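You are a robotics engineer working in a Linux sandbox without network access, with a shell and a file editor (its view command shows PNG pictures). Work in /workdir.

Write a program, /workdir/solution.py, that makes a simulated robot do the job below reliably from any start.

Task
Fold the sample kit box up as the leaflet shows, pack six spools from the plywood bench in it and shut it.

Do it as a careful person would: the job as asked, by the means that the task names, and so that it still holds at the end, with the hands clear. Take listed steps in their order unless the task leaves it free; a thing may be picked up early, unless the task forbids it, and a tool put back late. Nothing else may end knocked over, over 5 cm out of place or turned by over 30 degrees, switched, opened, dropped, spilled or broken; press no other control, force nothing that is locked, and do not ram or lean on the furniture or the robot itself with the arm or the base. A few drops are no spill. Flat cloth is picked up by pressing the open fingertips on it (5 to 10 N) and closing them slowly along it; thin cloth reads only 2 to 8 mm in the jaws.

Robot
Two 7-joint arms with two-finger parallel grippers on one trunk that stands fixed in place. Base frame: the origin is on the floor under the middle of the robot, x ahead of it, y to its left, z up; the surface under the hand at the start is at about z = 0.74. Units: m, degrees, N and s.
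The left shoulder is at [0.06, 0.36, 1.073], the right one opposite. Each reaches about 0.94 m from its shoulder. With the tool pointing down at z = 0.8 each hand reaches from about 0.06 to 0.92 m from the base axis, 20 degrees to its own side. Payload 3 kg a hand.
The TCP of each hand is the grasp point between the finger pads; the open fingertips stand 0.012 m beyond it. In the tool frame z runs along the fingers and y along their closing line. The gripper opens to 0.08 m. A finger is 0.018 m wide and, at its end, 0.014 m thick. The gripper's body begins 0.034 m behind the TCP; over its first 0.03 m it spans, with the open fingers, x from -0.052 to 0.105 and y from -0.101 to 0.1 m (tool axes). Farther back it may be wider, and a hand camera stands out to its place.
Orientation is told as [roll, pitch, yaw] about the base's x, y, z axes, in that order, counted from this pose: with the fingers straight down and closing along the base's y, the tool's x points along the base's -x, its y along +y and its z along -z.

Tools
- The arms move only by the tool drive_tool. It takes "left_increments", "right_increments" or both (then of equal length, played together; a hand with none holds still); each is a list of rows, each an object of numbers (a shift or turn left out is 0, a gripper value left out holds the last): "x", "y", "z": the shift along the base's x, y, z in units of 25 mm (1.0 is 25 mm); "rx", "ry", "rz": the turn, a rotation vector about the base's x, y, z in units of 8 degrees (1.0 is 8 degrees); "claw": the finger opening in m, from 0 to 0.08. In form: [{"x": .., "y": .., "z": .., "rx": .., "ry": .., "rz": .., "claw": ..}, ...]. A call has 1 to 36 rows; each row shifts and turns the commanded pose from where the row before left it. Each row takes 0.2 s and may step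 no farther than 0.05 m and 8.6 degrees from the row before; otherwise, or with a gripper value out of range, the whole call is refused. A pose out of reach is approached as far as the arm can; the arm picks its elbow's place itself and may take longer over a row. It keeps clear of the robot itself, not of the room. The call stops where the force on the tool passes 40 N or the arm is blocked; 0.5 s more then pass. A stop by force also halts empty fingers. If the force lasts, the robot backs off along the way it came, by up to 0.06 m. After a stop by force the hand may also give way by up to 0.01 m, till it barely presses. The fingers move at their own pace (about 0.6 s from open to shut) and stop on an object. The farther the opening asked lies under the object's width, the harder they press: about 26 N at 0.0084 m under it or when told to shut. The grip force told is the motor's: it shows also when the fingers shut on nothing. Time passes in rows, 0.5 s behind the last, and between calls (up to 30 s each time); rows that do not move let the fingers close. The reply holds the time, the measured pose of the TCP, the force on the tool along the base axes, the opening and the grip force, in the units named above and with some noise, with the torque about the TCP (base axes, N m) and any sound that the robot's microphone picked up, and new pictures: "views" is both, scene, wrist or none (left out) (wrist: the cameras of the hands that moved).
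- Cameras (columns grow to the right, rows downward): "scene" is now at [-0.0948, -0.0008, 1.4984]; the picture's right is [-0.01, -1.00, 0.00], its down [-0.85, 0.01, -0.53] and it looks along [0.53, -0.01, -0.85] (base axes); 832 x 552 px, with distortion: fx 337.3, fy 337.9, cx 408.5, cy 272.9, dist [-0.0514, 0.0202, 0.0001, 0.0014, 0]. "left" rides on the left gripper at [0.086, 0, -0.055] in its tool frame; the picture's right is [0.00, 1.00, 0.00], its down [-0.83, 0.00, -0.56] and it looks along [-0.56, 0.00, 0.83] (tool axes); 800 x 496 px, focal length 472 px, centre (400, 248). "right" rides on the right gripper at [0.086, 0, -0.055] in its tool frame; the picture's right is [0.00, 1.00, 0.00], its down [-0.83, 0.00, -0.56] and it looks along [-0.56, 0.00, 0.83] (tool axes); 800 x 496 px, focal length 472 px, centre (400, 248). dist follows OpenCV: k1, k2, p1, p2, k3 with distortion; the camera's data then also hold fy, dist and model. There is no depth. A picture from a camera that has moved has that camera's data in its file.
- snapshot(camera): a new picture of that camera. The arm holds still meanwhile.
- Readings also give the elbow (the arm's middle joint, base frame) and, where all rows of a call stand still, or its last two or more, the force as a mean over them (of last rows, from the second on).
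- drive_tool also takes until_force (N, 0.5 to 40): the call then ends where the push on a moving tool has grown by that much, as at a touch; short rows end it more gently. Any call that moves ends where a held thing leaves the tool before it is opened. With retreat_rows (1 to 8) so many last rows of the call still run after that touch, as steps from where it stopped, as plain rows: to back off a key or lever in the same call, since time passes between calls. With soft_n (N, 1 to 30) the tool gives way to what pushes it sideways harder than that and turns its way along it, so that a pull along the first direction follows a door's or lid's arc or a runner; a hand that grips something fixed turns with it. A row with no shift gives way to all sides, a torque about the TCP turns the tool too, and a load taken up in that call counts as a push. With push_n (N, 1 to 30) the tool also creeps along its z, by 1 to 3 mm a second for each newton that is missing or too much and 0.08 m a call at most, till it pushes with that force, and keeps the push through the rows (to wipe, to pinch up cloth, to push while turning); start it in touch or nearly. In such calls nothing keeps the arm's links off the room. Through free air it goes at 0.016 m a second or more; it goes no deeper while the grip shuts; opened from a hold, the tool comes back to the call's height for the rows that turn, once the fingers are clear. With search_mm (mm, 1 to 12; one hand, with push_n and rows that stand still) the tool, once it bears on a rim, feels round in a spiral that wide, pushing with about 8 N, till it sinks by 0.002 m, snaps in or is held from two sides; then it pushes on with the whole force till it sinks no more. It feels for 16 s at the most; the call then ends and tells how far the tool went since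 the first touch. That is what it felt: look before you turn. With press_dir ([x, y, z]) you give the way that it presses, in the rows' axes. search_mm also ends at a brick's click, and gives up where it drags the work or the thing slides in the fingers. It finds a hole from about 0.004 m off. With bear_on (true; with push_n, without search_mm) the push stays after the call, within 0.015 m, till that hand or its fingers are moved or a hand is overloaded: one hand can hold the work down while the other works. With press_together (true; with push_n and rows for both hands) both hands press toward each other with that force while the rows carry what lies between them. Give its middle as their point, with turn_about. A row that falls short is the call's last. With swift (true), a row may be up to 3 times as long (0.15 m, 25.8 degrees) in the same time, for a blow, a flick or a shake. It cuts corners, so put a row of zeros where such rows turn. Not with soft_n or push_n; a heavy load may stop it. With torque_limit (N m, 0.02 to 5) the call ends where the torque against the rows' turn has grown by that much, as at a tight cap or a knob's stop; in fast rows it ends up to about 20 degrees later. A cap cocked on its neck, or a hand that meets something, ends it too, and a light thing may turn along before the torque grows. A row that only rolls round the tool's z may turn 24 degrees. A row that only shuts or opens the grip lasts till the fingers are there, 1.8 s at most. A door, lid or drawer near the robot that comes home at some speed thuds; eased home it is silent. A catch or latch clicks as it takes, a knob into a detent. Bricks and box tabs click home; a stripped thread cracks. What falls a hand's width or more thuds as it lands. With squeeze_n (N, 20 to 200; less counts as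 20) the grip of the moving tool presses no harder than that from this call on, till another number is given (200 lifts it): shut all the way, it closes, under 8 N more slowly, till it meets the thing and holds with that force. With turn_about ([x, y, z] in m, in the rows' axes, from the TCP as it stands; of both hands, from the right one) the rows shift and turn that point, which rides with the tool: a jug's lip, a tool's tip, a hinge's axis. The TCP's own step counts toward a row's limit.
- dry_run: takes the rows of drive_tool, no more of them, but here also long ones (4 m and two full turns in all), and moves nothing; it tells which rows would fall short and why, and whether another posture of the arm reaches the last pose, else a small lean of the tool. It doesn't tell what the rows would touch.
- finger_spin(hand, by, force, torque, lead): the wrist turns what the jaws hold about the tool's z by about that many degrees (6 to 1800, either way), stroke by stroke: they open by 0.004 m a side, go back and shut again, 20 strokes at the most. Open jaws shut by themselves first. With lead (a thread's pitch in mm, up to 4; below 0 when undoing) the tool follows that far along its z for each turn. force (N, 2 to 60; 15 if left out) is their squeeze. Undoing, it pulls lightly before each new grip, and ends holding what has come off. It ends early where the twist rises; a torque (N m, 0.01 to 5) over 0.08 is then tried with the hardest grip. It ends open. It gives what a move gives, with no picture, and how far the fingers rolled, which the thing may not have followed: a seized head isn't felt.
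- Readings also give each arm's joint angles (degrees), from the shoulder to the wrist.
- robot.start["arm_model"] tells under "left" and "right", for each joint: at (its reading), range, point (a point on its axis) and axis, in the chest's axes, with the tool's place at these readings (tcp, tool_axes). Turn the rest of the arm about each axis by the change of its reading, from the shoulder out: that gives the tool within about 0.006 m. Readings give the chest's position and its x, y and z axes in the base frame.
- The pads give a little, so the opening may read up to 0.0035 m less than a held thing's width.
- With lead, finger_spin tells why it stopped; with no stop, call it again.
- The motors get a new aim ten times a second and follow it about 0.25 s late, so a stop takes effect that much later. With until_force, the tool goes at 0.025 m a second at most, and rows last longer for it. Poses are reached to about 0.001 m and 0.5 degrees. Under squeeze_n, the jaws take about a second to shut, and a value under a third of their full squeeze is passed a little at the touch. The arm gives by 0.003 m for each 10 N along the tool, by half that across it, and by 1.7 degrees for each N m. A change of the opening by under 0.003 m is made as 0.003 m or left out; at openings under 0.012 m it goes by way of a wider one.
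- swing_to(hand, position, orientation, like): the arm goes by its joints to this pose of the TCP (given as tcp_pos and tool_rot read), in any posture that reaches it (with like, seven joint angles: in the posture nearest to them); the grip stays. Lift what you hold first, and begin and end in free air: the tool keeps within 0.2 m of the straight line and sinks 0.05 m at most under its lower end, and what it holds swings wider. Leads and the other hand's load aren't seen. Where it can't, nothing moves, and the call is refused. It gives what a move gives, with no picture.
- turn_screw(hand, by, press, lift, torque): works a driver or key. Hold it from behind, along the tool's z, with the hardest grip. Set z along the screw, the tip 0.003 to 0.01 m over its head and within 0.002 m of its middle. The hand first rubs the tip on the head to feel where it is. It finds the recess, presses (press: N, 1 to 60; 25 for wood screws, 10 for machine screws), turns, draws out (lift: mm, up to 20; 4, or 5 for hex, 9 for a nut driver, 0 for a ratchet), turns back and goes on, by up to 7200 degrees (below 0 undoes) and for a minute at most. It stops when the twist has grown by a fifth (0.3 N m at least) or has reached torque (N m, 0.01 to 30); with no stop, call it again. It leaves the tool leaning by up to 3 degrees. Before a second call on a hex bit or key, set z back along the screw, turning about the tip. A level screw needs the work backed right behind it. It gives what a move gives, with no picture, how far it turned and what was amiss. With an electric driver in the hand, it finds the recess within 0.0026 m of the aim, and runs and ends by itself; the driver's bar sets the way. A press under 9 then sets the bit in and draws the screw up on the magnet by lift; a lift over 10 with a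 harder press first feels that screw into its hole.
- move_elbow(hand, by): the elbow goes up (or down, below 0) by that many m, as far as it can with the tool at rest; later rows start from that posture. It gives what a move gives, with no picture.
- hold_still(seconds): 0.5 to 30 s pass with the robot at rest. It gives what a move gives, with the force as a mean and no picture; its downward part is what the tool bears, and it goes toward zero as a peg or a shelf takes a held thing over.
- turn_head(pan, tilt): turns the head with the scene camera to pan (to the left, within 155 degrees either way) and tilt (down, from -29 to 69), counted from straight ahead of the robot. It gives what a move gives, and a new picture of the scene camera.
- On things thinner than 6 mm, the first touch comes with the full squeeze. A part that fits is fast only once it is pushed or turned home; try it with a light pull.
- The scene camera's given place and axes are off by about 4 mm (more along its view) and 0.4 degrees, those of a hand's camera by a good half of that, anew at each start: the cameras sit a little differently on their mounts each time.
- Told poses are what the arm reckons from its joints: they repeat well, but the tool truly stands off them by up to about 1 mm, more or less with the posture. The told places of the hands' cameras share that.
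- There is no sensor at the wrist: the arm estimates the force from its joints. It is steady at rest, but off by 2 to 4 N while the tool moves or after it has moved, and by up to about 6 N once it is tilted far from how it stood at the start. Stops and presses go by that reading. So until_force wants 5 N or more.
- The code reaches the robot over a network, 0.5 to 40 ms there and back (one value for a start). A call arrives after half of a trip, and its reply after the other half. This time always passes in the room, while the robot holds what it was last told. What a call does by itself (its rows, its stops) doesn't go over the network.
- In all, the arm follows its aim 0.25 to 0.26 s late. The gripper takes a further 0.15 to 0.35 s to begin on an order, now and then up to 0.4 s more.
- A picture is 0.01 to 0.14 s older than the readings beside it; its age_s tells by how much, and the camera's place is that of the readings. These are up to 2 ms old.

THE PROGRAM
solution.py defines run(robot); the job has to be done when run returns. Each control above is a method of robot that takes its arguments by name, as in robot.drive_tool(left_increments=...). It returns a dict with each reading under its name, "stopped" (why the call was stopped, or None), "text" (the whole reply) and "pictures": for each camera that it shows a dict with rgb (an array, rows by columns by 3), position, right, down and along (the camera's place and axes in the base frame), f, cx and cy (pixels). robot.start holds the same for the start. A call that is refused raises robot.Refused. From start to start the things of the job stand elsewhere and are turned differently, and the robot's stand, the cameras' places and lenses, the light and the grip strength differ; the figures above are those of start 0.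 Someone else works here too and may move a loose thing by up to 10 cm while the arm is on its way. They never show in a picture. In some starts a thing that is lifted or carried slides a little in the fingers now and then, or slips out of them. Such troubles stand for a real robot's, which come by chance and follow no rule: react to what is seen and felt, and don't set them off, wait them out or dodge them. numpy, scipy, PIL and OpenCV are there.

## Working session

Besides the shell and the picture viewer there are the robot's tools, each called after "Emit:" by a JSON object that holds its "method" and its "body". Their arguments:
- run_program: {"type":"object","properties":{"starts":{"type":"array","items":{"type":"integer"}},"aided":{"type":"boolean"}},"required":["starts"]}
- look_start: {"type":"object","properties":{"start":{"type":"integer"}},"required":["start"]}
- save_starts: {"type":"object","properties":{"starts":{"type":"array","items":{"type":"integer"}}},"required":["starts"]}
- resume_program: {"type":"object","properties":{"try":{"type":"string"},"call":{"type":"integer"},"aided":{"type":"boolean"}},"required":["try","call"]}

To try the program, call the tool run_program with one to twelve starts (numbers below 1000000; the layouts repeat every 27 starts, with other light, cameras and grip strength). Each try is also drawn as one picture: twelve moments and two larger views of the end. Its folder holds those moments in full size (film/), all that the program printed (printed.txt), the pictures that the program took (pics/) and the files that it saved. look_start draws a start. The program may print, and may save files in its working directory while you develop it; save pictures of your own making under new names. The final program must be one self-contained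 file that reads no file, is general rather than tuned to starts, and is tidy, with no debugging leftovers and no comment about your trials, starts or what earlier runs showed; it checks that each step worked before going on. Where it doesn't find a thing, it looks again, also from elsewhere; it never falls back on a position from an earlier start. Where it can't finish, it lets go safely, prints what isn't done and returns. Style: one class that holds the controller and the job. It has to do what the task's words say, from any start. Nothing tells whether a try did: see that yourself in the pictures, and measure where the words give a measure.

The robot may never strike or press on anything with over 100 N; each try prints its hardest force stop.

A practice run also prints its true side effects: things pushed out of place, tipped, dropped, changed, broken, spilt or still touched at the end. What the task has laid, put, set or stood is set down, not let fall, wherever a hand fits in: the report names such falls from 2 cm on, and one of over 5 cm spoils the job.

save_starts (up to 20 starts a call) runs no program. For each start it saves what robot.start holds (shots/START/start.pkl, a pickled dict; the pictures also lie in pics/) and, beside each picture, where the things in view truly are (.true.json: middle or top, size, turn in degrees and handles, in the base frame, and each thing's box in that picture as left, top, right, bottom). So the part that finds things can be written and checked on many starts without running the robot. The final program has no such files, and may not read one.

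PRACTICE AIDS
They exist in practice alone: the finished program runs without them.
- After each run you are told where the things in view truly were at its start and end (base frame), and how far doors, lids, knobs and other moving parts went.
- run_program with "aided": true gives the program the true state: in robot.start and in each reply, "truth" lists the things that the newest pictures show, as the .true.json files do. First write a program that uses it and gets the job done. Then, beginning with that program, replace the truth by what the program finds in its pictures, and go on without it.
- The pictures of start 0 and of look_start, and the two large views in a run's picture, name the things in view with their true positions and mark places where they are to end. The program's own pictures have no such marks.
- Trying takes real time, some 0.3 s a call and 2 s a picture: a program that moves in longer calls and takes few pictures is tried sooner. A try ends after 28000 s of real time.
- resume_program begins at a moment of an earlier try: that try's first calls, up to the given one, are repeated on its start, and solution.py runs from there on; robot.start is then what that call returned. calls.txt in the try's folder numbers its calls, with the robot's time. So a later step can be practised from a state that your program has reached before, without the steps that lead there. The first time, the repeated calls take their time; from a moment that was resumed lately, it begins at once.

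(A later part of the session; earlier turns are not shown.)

```bash
cd /workdir && ls && wc -l src/*.py && ls tries 2>/dev/null | tail -20
```

```text
arm.py
build.sh
dev.py
dv.py
e.py
ed.py
f.sh
flow.py
g.sh
job.py
k1.py
k2.py
k3.py
k4.py
k5.py
kin.py
kin2.py
kk.sh
lg.sh
lib.py
lid.py
lw.sh
m2.py
mk.sh
mont.py
old_front.py
old_lid.py
old_lid2.py
ov.py
p1.py
p2.py
p3.py
p4.py
pics
pv.py
rp.py
runs
shots
sim.py
solution.py
src
start0
steps.py
t1.py
t2.py
t3.py
t4.py
t5.py
tab.py
tmp
tt.py
x0.py
x1.py
  168 src/1_geo.py
  263 src/2_see.py
  170 src/3_arm.py
  397 src/4_ctl.py
  405 src/5_job.py
  323 src/6_end.py
   99 src/dev.py
 1825 total
```

```bash
cd /workdir && cat src/1_geo.py src/2_see.py
```

```text
"""Folds the sample kit box as its leaflet shows, packs six spools in it and shuts it.

Lengths are in mm and angles in degrees. Moves are given in the box frame: its origin lies on
the bench under the middle of the box's floor, u runs toward the lid, v to the left and z up.
The box's place and the angle of every crease are measured by fitting a hinged model of the
blank to the camera pictures. Folded card springs back, so each crease is bent past its goal.
"""
import re
from collections import namedtuple
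from itertools import islice, product, takewhile

import cv2
import numpy as np
from scipy.spatial.transform import Rotation

X, Y, Z = np.eye(3)
HANDS = ("left", "right")
OTHER = {"left": "right", "right": "left"}
SIGN = {"left": 1, "right": -1}
DOWN = np.diag([-1.0, 1.0, -1.0])   # tool axes with the fingers down, closing along y
TIP = 12.0                          # fingertips beyond the TCP
FINGER = 14.0                       # thickness of a fingertip
HALF = 1.35                         # half the card's thickness
SPOOL_RADIUS, SPOOL_HEIGHT = 22.0, 24.0
BENCH = 740.0                       # its height, until it has been felt
TEAL = np.array([45, 95, 92])       # the card's print in white light

# A hand's aim: the point between its fingertips, its axes, its opening, its travel per row.
Pose = namedtuple("Pose", "tip axes claw step", defaults=(None, None))


class Stopped(Exception):
    """A move or a check within a step went wrong; the step may be tried again."""


class Failed(Exception):
    """The job cannot be finished."""


# ---------------------------------------------------------------- geometry

def sin(angle):
    return np.sin(np.radians(angle))


def cos(angle):
    return np.cos(np.radians(angle))


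def unit(angle):
    return np.array([cos(angle), sin(angle)])


def norm(vectors):
    return np.linalg.norm(vectors, axis=-1)


def turn(axis, angle):
    """Rotation matrices about unit axes; both arguments may be stacks."""
    skew = np.cross(np.eye(3), np.asarray(axis)[..., None, :])
    angle = np.asarray(angle, float)[..., None, None]
    return np.eye(3) + sin(angle) * skew + (1 - cos(angle)) * (skew @ skew)


def turn_between(start, end):
    """The rotation vector that takes one set of axes to another."""
    return Rotation.from_matrix(end @ start.T).as_rotvec(degrees=True)


def turned(vector):
    return Rotation.from_rotvec(vector, degrees=True).as_matrix()


def level_grid(centre, half_size, grain):
    """A level rectangle of points about centre."""
    xs, ys = (np.arange(-half, half + grain, grain) for half in half_size)
    return centre + xs[:, None, None] * X + ys[:, None] * Y


# ---------------------------------------------------------------- the blank

def blank_panels():
    """Each panel's parent, a point and the axis of its crease, and its outline when flat."""
    def strip(u0, v0, u1, v1):
        return [(u0, -v0), (u0, v0), (u1, v1), (u1, -v1)]

    panels = {
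        "floor": (None, (0, 0), Z, strip(-71.5, 94, 71.5, 94)),
        "front wall": ("floor", (-71.5, 0), Y, strip(-71.5, 94.2, -114.7, 94.2)),
        "wall top": ("front wall", (-114.7, 0), Y, strip(-114.7, 91, -121.2, 91)),
        "inner wall": ("wall top", (-121.2, 0), Y, strip(-121.2, 91, -162.7, 88.5)),
        "back wall": ("floor", (71.5, 0), -Y, strip(71.5, 94.2, 114.7, 94.2)),
        "lid": ("back wall", (114.7, 0), -Y, strip(114.7, 89.6, 247.7, 89.6)),
        "flap": ("lid", (247.7, 0), -Y, strip(247.7, 85.2, 282.7, 73.6)),
    }
    for hand, s in SIGN.items():
        side = [(-68.3, 94), (68.3, 94), (68.3, 137.4), (-68.3, 137.4)]
        wing = [(120.2, 89.6), (120.7, 96.6), (126.7, 104.6), (138.7, 114.6), (157.7, 125),
                (228.3, 125), (241.7, 89.6)]
        panels[f"{hand} side"] = ("floor", (0, s * 94), s * X, np.multiply(side, (1, s)))
        panels[f"{hand} wing"] = ("lid", (0, s * 89.6), s * X, np.multiply(wing, (1, s)))
        for end, e, far in (("front", -1, 124.7), ("back", 1, 118.3)):
            ear = [(68.3, 97.5), (far, 97.5), (far, 125), (far - 20, 135.5), (68.3, 135.5)]
            panels[f"{hand} {end} ear"] = (f"{hand} side", (e * 68.3, 0), -e * Y,
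                                           np.multiply(ear, (e, s)))
    return panels


PANELS = blank_panels()
NAMES = list(PANELS)
PARENTS = [NAMES.index(panel[0]) if panel[0] else -1 for panel in PANELS.values()]
HINGES = np.array([(*panel[1], 0.0) for panel in PANELS.values()])
AXES = np.array([panel[2] for panel in PANELS.values()])
# A box state is x, y, z and then one angle a panel; the floor's angle is the box's heading.
SLOT = {name: 3 + i for i, name in enumerate(NAMES)}


def blank_tables(corners=7, spacing=4.0):
    """Arrays that describe the panels as convex slabs, and points along their edges."""
    outlines, planes, printed, samples = [], [], [], []
    carried = np.eye(len(NAMES), dtype=bool)
    for i, panel in enumerate(PANELS.values()):
        if i:
            carried[i] |= carried[PARENTS[i]]
        outline = np.c_[np.array(panel[3], float), np.zeros(len(panel[3]))]
        creases = [j for j in range(1, len(NAMES)) if i in (j, PARENTS[j])]
        bounds, teal = [(*Z, HALF), (*-Z, HALF)], [True, True]
        for a, b in zip(outline, np.roll(outline, -1, 0)):
            along = (b - a) / norm(b - a)
            out = np.cross(along, Z)
            out *= np.sign(out @ (a - outline.mean(0)))
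            bounds.append((*out, out @ a))
            teal.append(any(norm(np.cross([a, b] - HINGES[j], AXES[j])).max() < 0.1
                            for j in creases))
            count = max(1, int(norm(b - a) / spacing))
            samples += [(*(a + (b - a) * (k + 0.5) / count + face * Z), *along, i)
                        for k in range(count) for face in (HALF, -HALF)]
        spare = corners - len(outline)
        outlines.append(np.r_[outline, outline[[-1] * spare]])
        planes.append(bounds + bounds[-1:] * spare)
        printed.append(teal + teal[-1:] * spare)
    samples = np.array(samples)
    samples = samples[(samples[:, 0] > -162) | (abs(abs(samples[:, 1]) - 52) > 21)]  # the tabs
    return (np.array(outlines), np.array(planes), np.array(printed), carried,
            samples[:, :3], samples[:, 3:6], samples[:, 6].astype(int))


OUTLINES, PLANES, PRINTED, CARRIED_BY, EDGE_POINTS, EDGE_WAYS, EDGE_PANELS = blank_tables()


def panel_frames(state):
    """For each panel, the rotation and shift from the flat blank to the base frame."""
    turns = turn(AXES, state[3:])
    shifts = HINGES - np.einsum("nij,nj->ni", turns, HINGES)
    shifts[0] = state[:3] + HALF * Z
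    for i in range(1, len(NAMES)):
        shifts[i] = shifts[PARENTS[i]] + turns[PARENTS[i]] @ shifts[i]
        turns[i] = turns[PARENTS[i]] @ turns[i]
    return turns, shifts


def edge_points(state, shrink=1.0):
    """Points along the panels' edges in the base frame, or drawn in toward the panels' middles."""
    turns, shifts = panel_frames(state)
    points = shrink * EDGE_POINTS + (1 - shrink) * OUTLINES.mean(1)[EDGE_PANELS]
    return np.einsum("nij,nj->ni", turns[EDGE_PANELS], points) + shifts[EDGE_PANELS]


# ---------------------------------------------------------------- pictures

def tealness(colours):
    """By how much green and blue both outweigh red, as it is and as a share of the brightness."""
    contrast = np.minimum(colours[..., 1], colours[..., 2]) - colours[..., 0]
    return contrast, 2 * contrast / (colours.sum(-1) + 20)


def make_view(name, picture):
    """A picture with its camera's data. The card's print serves to take its colour cast out."""
    colours = cv2.GaussianBlur(picture["rgb"].astype(np.float32), (0, 0), 0.8)
    view = {"name": name, "colours": colours, "hidden": np.zeros(colours.shape[:2], np.float32),
            "told": (1000 * np.array(picture["position"]),
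                     np.array([picture[axis] for axis in ("right", "down", "along")])),
            "focal": np.array([picture["f"], picture.get("fy", picture["f"])]),
            "centre": np.array([picture["cx"], picture["cy"]]),
            "dist": picture.get("dist")}
    mount(view, np.zeros(6))
    on_bench = sample(colours, project(view, level_grid((500, 0, BENCH), (280, 300), 6))[0])
    printed = on_bench[tealness(on_bench)[1] > 0.13]
    if len(printed) > 100:
        gains = TEAL / np.median(printed, 0)
        colours *= gains / gains[1]
    view["contrast"], view["teal"] = tealness(colours)
    return view


def mount(view, error):
    """Corrects the camera's told place by its mounting error: a shift and a turn, in its axes."""
    position, axes = view["told"]
    view["position"] = position + error[:3] @ axes
    view["axes"] = turned(error[3:]).T @ axes


def project(view, points):
    """Pixels and depths of points in the base frame."""
    local = (points - view["position"]) @ view["axes"].T
    flat = local[..., :2] / np.maximum(local[..., 2:], 15)
    if view["dist"] is not None:
        k1, k2, p1, p2, k3 = view["dist"]
        x, y = flat[..., 0], flat[..., 1]
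        r2 = np.minimum(x * x + y * y, 3)
        gain = 1 + r2 * (k1 + r2 * (k2 + r2 * k3))
        flat = np.stack([x * gain + 2 * p1 * x * y + p2 * (r2 + 2 * x * x),
                         y * gain + 2 * p2 * x * y + p1 * (r2 + 2 * y * y)], -1)
    return flat * view["focal"] + view["centre"], local[..., 2]


def sample(image, pixels, outside=0):
    """Values of an image at a two-dimensional array of pixels."""
    return cv2.remap(image, np.clip(pixels, -9, 9999).astype(np.float32), None, cv2.INTER_LINEAR,
                     borderMode=cv2.BORDER_CONSTANT, borderValue=(outside,) * 3)


def hide(view, balls, radii):
    """Marks the pixels that these balls, which stand for the robot, may cover."""
    pixels, depths = project(view, balls)
    ranges = norm(balls - view["position"])
    for pixel, depth, distance, radius in zip(pixels, depths, ranges, radii):
        if depth > max(radius, 0.5 * distance):
            size = view["focal"][0] * radius * distance / depth ** 2
            cv2.circle(view["hidden"], tuple(pixel.astype(int).tolist()), int(size) + 2, 1.0, -1)


def overlap(views, state):
    """How well the box's outline in this state covers the teal pixels, in square mm."""
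    turns, shifts = panel_frames(state)
    corners = OUTLINES @ turns.transpose(0, 2, 1) + shifts[:, None]
    total = 0.0
    for view in views:
        scale = 2 if view["name"] == "scene" else 4
        if "votes" not in view:
            votes = np.clip(8 * (view["teal"] - 0.15), -1, 1) * (1 - view["hidden"])
            view["votes"] = votes[::scale, ::scale] * (0.4 if view["name"] == "scene" else 1)
            view["area"] = (scale * max(norm(view["position"] - state[:3]), 250)
                            / view["focal"][0]) ** 2
        pixels, depths = project(view, corners)
        mask = np.zeros(view["votes"].shape, np.uint8)
        for polygon in pixels[depths.max(1) > 15]:
            cv2.fillConvexPoly(mask, (polygon * 16 / scale).astype(np.int32), 1, shift=4)
        total += view["area"] * cv2.mean(view["votes"], mask)[0] * cv2.countNonZero(mask)
    return total


def search(views, state, creases):
    """Coarse fit of the box's place and of the named creases; gives the score and the state."""
    best = overlap(views, state)

    def improve(slot, values):
        nonlocal best, state
        before = best
        for value in values:
            trial = state.copy()
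            trial[slot] = value
            score = overlap(views, trial)
            if score > best + 30:
                best, state = score, trial
        return best > before

    for step in (24, 12, 6, 3):
        for name in creases:
            angle = state[SLOT[name]]
            improve(SLOT[name], range(-20 * ("ear" in name), 101, 10) if step > 6
                    else (angle - step, angle + step))
        while any([improve(slot, (state[slot] - size, state[slot] + size))
                   for slot, size in ((0, step), (1, step), (3, step / 3))]):
            pass
    return best, state


def meets_teal(origin, rays, turns, shifts):
    """Whether each ray first meets a printed face of the box, not a cut edge or nothing."""
    normals = PLANES[..., :3] @ turns.transpose(0, 2, 1)
    room = PLANES[..., 3] + np.einsum("nkj,nj->nk", normals, shifts - origin)
    slopes = (normals @ rays.T + 1e-9).astype(np.float32)
    ranges = room[..., None].astype(np.float32) / slopes
    entries = np.where(slopes < 0, ranges, -np.inf)
    entry = entries.max(1)
    entry[(entry < 0) | (entry > np.where(slopes > 0, ranges, np.inf).min(1))] = np.inf
    panel, ray = entry.argmin(0), np.arange(len(rays))
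    return np.isfinite(entry[panel, ray]) & PRINTED[panel, entries[panel, :, ray].argmax(1)]


def teal_borders(view, state):
    """The edge points at which teal ends in this view, with the way out of the teal in pixels."""
    turns, shifts = panel_frames(state)
    points = edge_points(state)
    pixels, depths = project(view, points)
    chosen = np.flatnonzero((depths > 40) & (sample(view["hidden"], pixels[None], 1)[0] == 0))
    ways = np.einsum("nij,nj->ni", turns[EDGE_PANELS[chosen]], EDGE_WAYS[chosen])
    along = project(view, points[chosen] + ways)[0] - pixels[chosen]
    normals = along[:, ::-1] * (1, -1) / (norm(along)[:, None] + 1e-9)
    rays = (points[chosen] - view["position"]) / depths[chosen, None]
    for offset in (0.15, 2.0):
        if not len(chosen):
            break
        aside = offset * (normals / view["focal"]) @ view["axes"][:2]
        inner, outer = meets_teal(view["position"], np.r_[rays - aside, rays + aside],
                                  turns, shifts).reshape(2, -1)
        keep = inner != outer if offset < 1 else inner & ~outer
        normals = np.where(inner[:, None], normals, -normals)
        chosen, normals, rays = chosen[keep], normals[keep], rays[keep]
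    return chosen, normals


def border_errors(view, state, reach):
    """How far the picture's teal borders lie from the model's, looking up to reach mm away.

    Gives the errors in mm (nan where none is found), their derivatives by the state and by the
    camera's mounting error, and each point's panel and pixel size.
    """
    chosen, normals = teal_borders(view, state)
    if not len(chosen):
        return None
    points, panels = edge_points(state)[chosen], EDGE_PANELS[chosen]
    pixels, depths = project(view, points)
    size = depths / view["focal"][0]
    limit = np.clip(reach / size, 2, 40)
    steps = np.arange(-int(limit.max()) - 3, int(limit.max()) + 4)
    lines = pixels[:, None] + normals[:, None] * steps[:, None]
    contrast, teal = sample(view["contrast"], lines), sample(view["teal"], lines)
    fall = contrast[:, :-2] - contrast[:, 2:]
    before, peak, after = fall[:, :-2], fall[:, 1:-1], fall[:, 2:]
    found = ((peak > before) & (peak >= after) & (peak > 8) & (teal[:, :-4] > 0.15)
             & (teal[:, 4:] < 0.1) & (sample(view["hidden"], lines, 1)[:, 4:] == 0))
    offsets = steps[2:-2] + 0.5 * (after - before) / np.maximum(2 * peak - before - after, 1e-6)
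    offsets = np.where(found & (abs(offsets) < limit[:, None]), offsets, np.inf)
    errors = offsets[np.arange(len(points)), abs(offsets).argmin(1)] * size

    slope = np.stack([((project(view, points + 0.1 * axis)[0] - pixels) * normals).sum(1)
                      for axis in np.eye(3)], 1) * 10 * size[:, None]
    turns, shifts = panel_frames(state)
    axes = np.einsum("nij,nj->ni", turns, AXES)
    hinges = np.einsum("nij,nj->ni", turns, HINGES) + shifts
    swept = np.cross(points, slope) @ axes.T - slope @ np.cross(axes, hinges).T
    by_state = np.c_[slope, np.radians(swept) * CARRIED_BY[panels]]
    by_mount = -np.c_[slope @ view["axes"].T,
                      np.radians(np.cross(points - view["position"], slope)) @ view["axes"].T]
    return np.where(np.isfinite(errors), errors, np.nan), by_state, by_mount, panels, size


def refine(views, state, spread, mounts, mount_spread):
    """Fits the box's state and the cameras' mounting errors to the teal borders.

    The spreads tell how far each value may be off. Gives the state, the mounting errors and,
    for each panel, how many of its border points the pictures should show and how many they do.
    """
    cameras = list(mounts)
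    prior = np.r_[state, np.ravel([mounts[name] for name in cameras])]
    stiffness = np.r_[spread, np.ravel([mount_spread[name] for name in cameras])] ** -2.0
    values, n = prior.copy(), len(state)
    for reach in (12, 9, 6, 4, 2.5, 2.5):
        normal, pull = np.diag(stiffness), stiffness * (prior - values)
        expected, matched = np.zeros((2, len(NAMES)))
        for view in views:
            own = n + 6 * cameras.index(view["name"]) + np.arange(6)
            mount(view, values[own])
            borders = border_errors(view, values[:n], reach)
            if borders is None:
                continue
            errors, by_state, by_mount, panels, size = borders
            found = ~np.isnan(errors)
            errors = np.nan_to_num(errors)
            noise = np.hypot(0.4, 0.4 * size)
            weights = found / (3 * noise) ** 2 / (1 + (errors / np.maximum(reach / 4, noise)) ** 2)
            slopes = np.zeros((len(errors), len(values)))
            slopes[:, :n], slopes[:, own] = by_state, by_mount
            normal += slopes.T @ (slopes * weights[:, None])
            pull += slopes.T @ (weights * errors)
            expected += np.bincount(panels, minlength=len(NAMES))
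            matched += np.bincount(panels, found & (abs(errors) < 1 + size), len(NAMES))
        values += np.linalg.solve(normal, pull)
    return values[:n], dict(zip(cameras, values[n:].reshape(-1, 6))), expected, matched


def bench_edge(view, start, way, half_width):
    """The point at which the bench ends, going this way from start: the first long, sharp border."""
    along, aside = np.arange(0, 360, 2.0), np.linspace(-half_width, half_width, 60)
    grid = start + along[:, None, None] * way + aside[:, None] * np.cross(Z, way)
    shades = np.log(sample(view["colours"], project(view, grid)[0]) + 15)
    change = np.median(norm(shades[4:] - shades[:-4]), 1)
    return start + way * along[4 + np.argmax(change >= min(0.25, change.max()))]


def spools_in(view, centre, half_size, grain, held=False):
    """Scores and places of upright spools whose tops lie level with centre, the best first.

    The picture is laid out flat at that height; a spool shows as a round rim about a dark hole.
    The rim of a held spool is hidden, so the hole alone counts.
    """
    grid = level_grid(centre, half_size, grain)
    pixels, depths = project(view, grid)
    seen = (sample(view["hidden"], pixels, 1) == 0) & (depths > 30)
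    shades = np.log(sample(view["colours"], pixels) + 15)
    shades = cv2.GaussianBlur(shades, (0, 0), 0.6)
    dx, dy = np.gradient(shades, axis=(0, 1))
    blur = np.maximum(grain, depths / view["focal"][0])
    strength = (dx * dx + dy * dy).sum(2) + (0.07 * grain / blur) ** 2
    strength[cv2.erode(np.uint8(seen), np.ones((5, 5))) == 0] = np.inf
    even, odd = (dx * dx - dy * dy).sum(2) / strength, (2 * dx * dy).sum(2) / strength

    offsets = grain * np.arange(-int(26 / grain), int(26 / grain) + 1)
    radius, bearing = np.hypot(offsets[:, None], offsets), np.arctan2(offsets, offsets[:, None])

    def mean(image, weights, pattern=1):
        return cv2.filter2D(image.astype(np.float32), -1, weights * pattern / weights.sum())

    def roundness(size):
        ring = np.exp(-0.5 * ((radius - size) / max(0.6, 0.5 * grain)) ** 2)
        return mean(even, ring, np.cos(2 * bearing)) + mean(odd, ring, np.sin(2 * bearing))

    shade = shades.mean(2)
    dark = mean(shade, abs(radius - 8) < 2) - mean(shade, radius < 3)
    score = np.minimum(roundness(4.3 if held else SPOOL_RADIUS), 2 * dark) + 0.3 * roundness(4.3)
    score[~seen] = 0
    found = []
    while score.max() > 0.55:
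        i = np.unravel_index(score.argmax(), score.shape)
        found.append((float(score[i]), grid[i]))
        score[norm(grid - grid[i]) < 41] = 0
    return found
```

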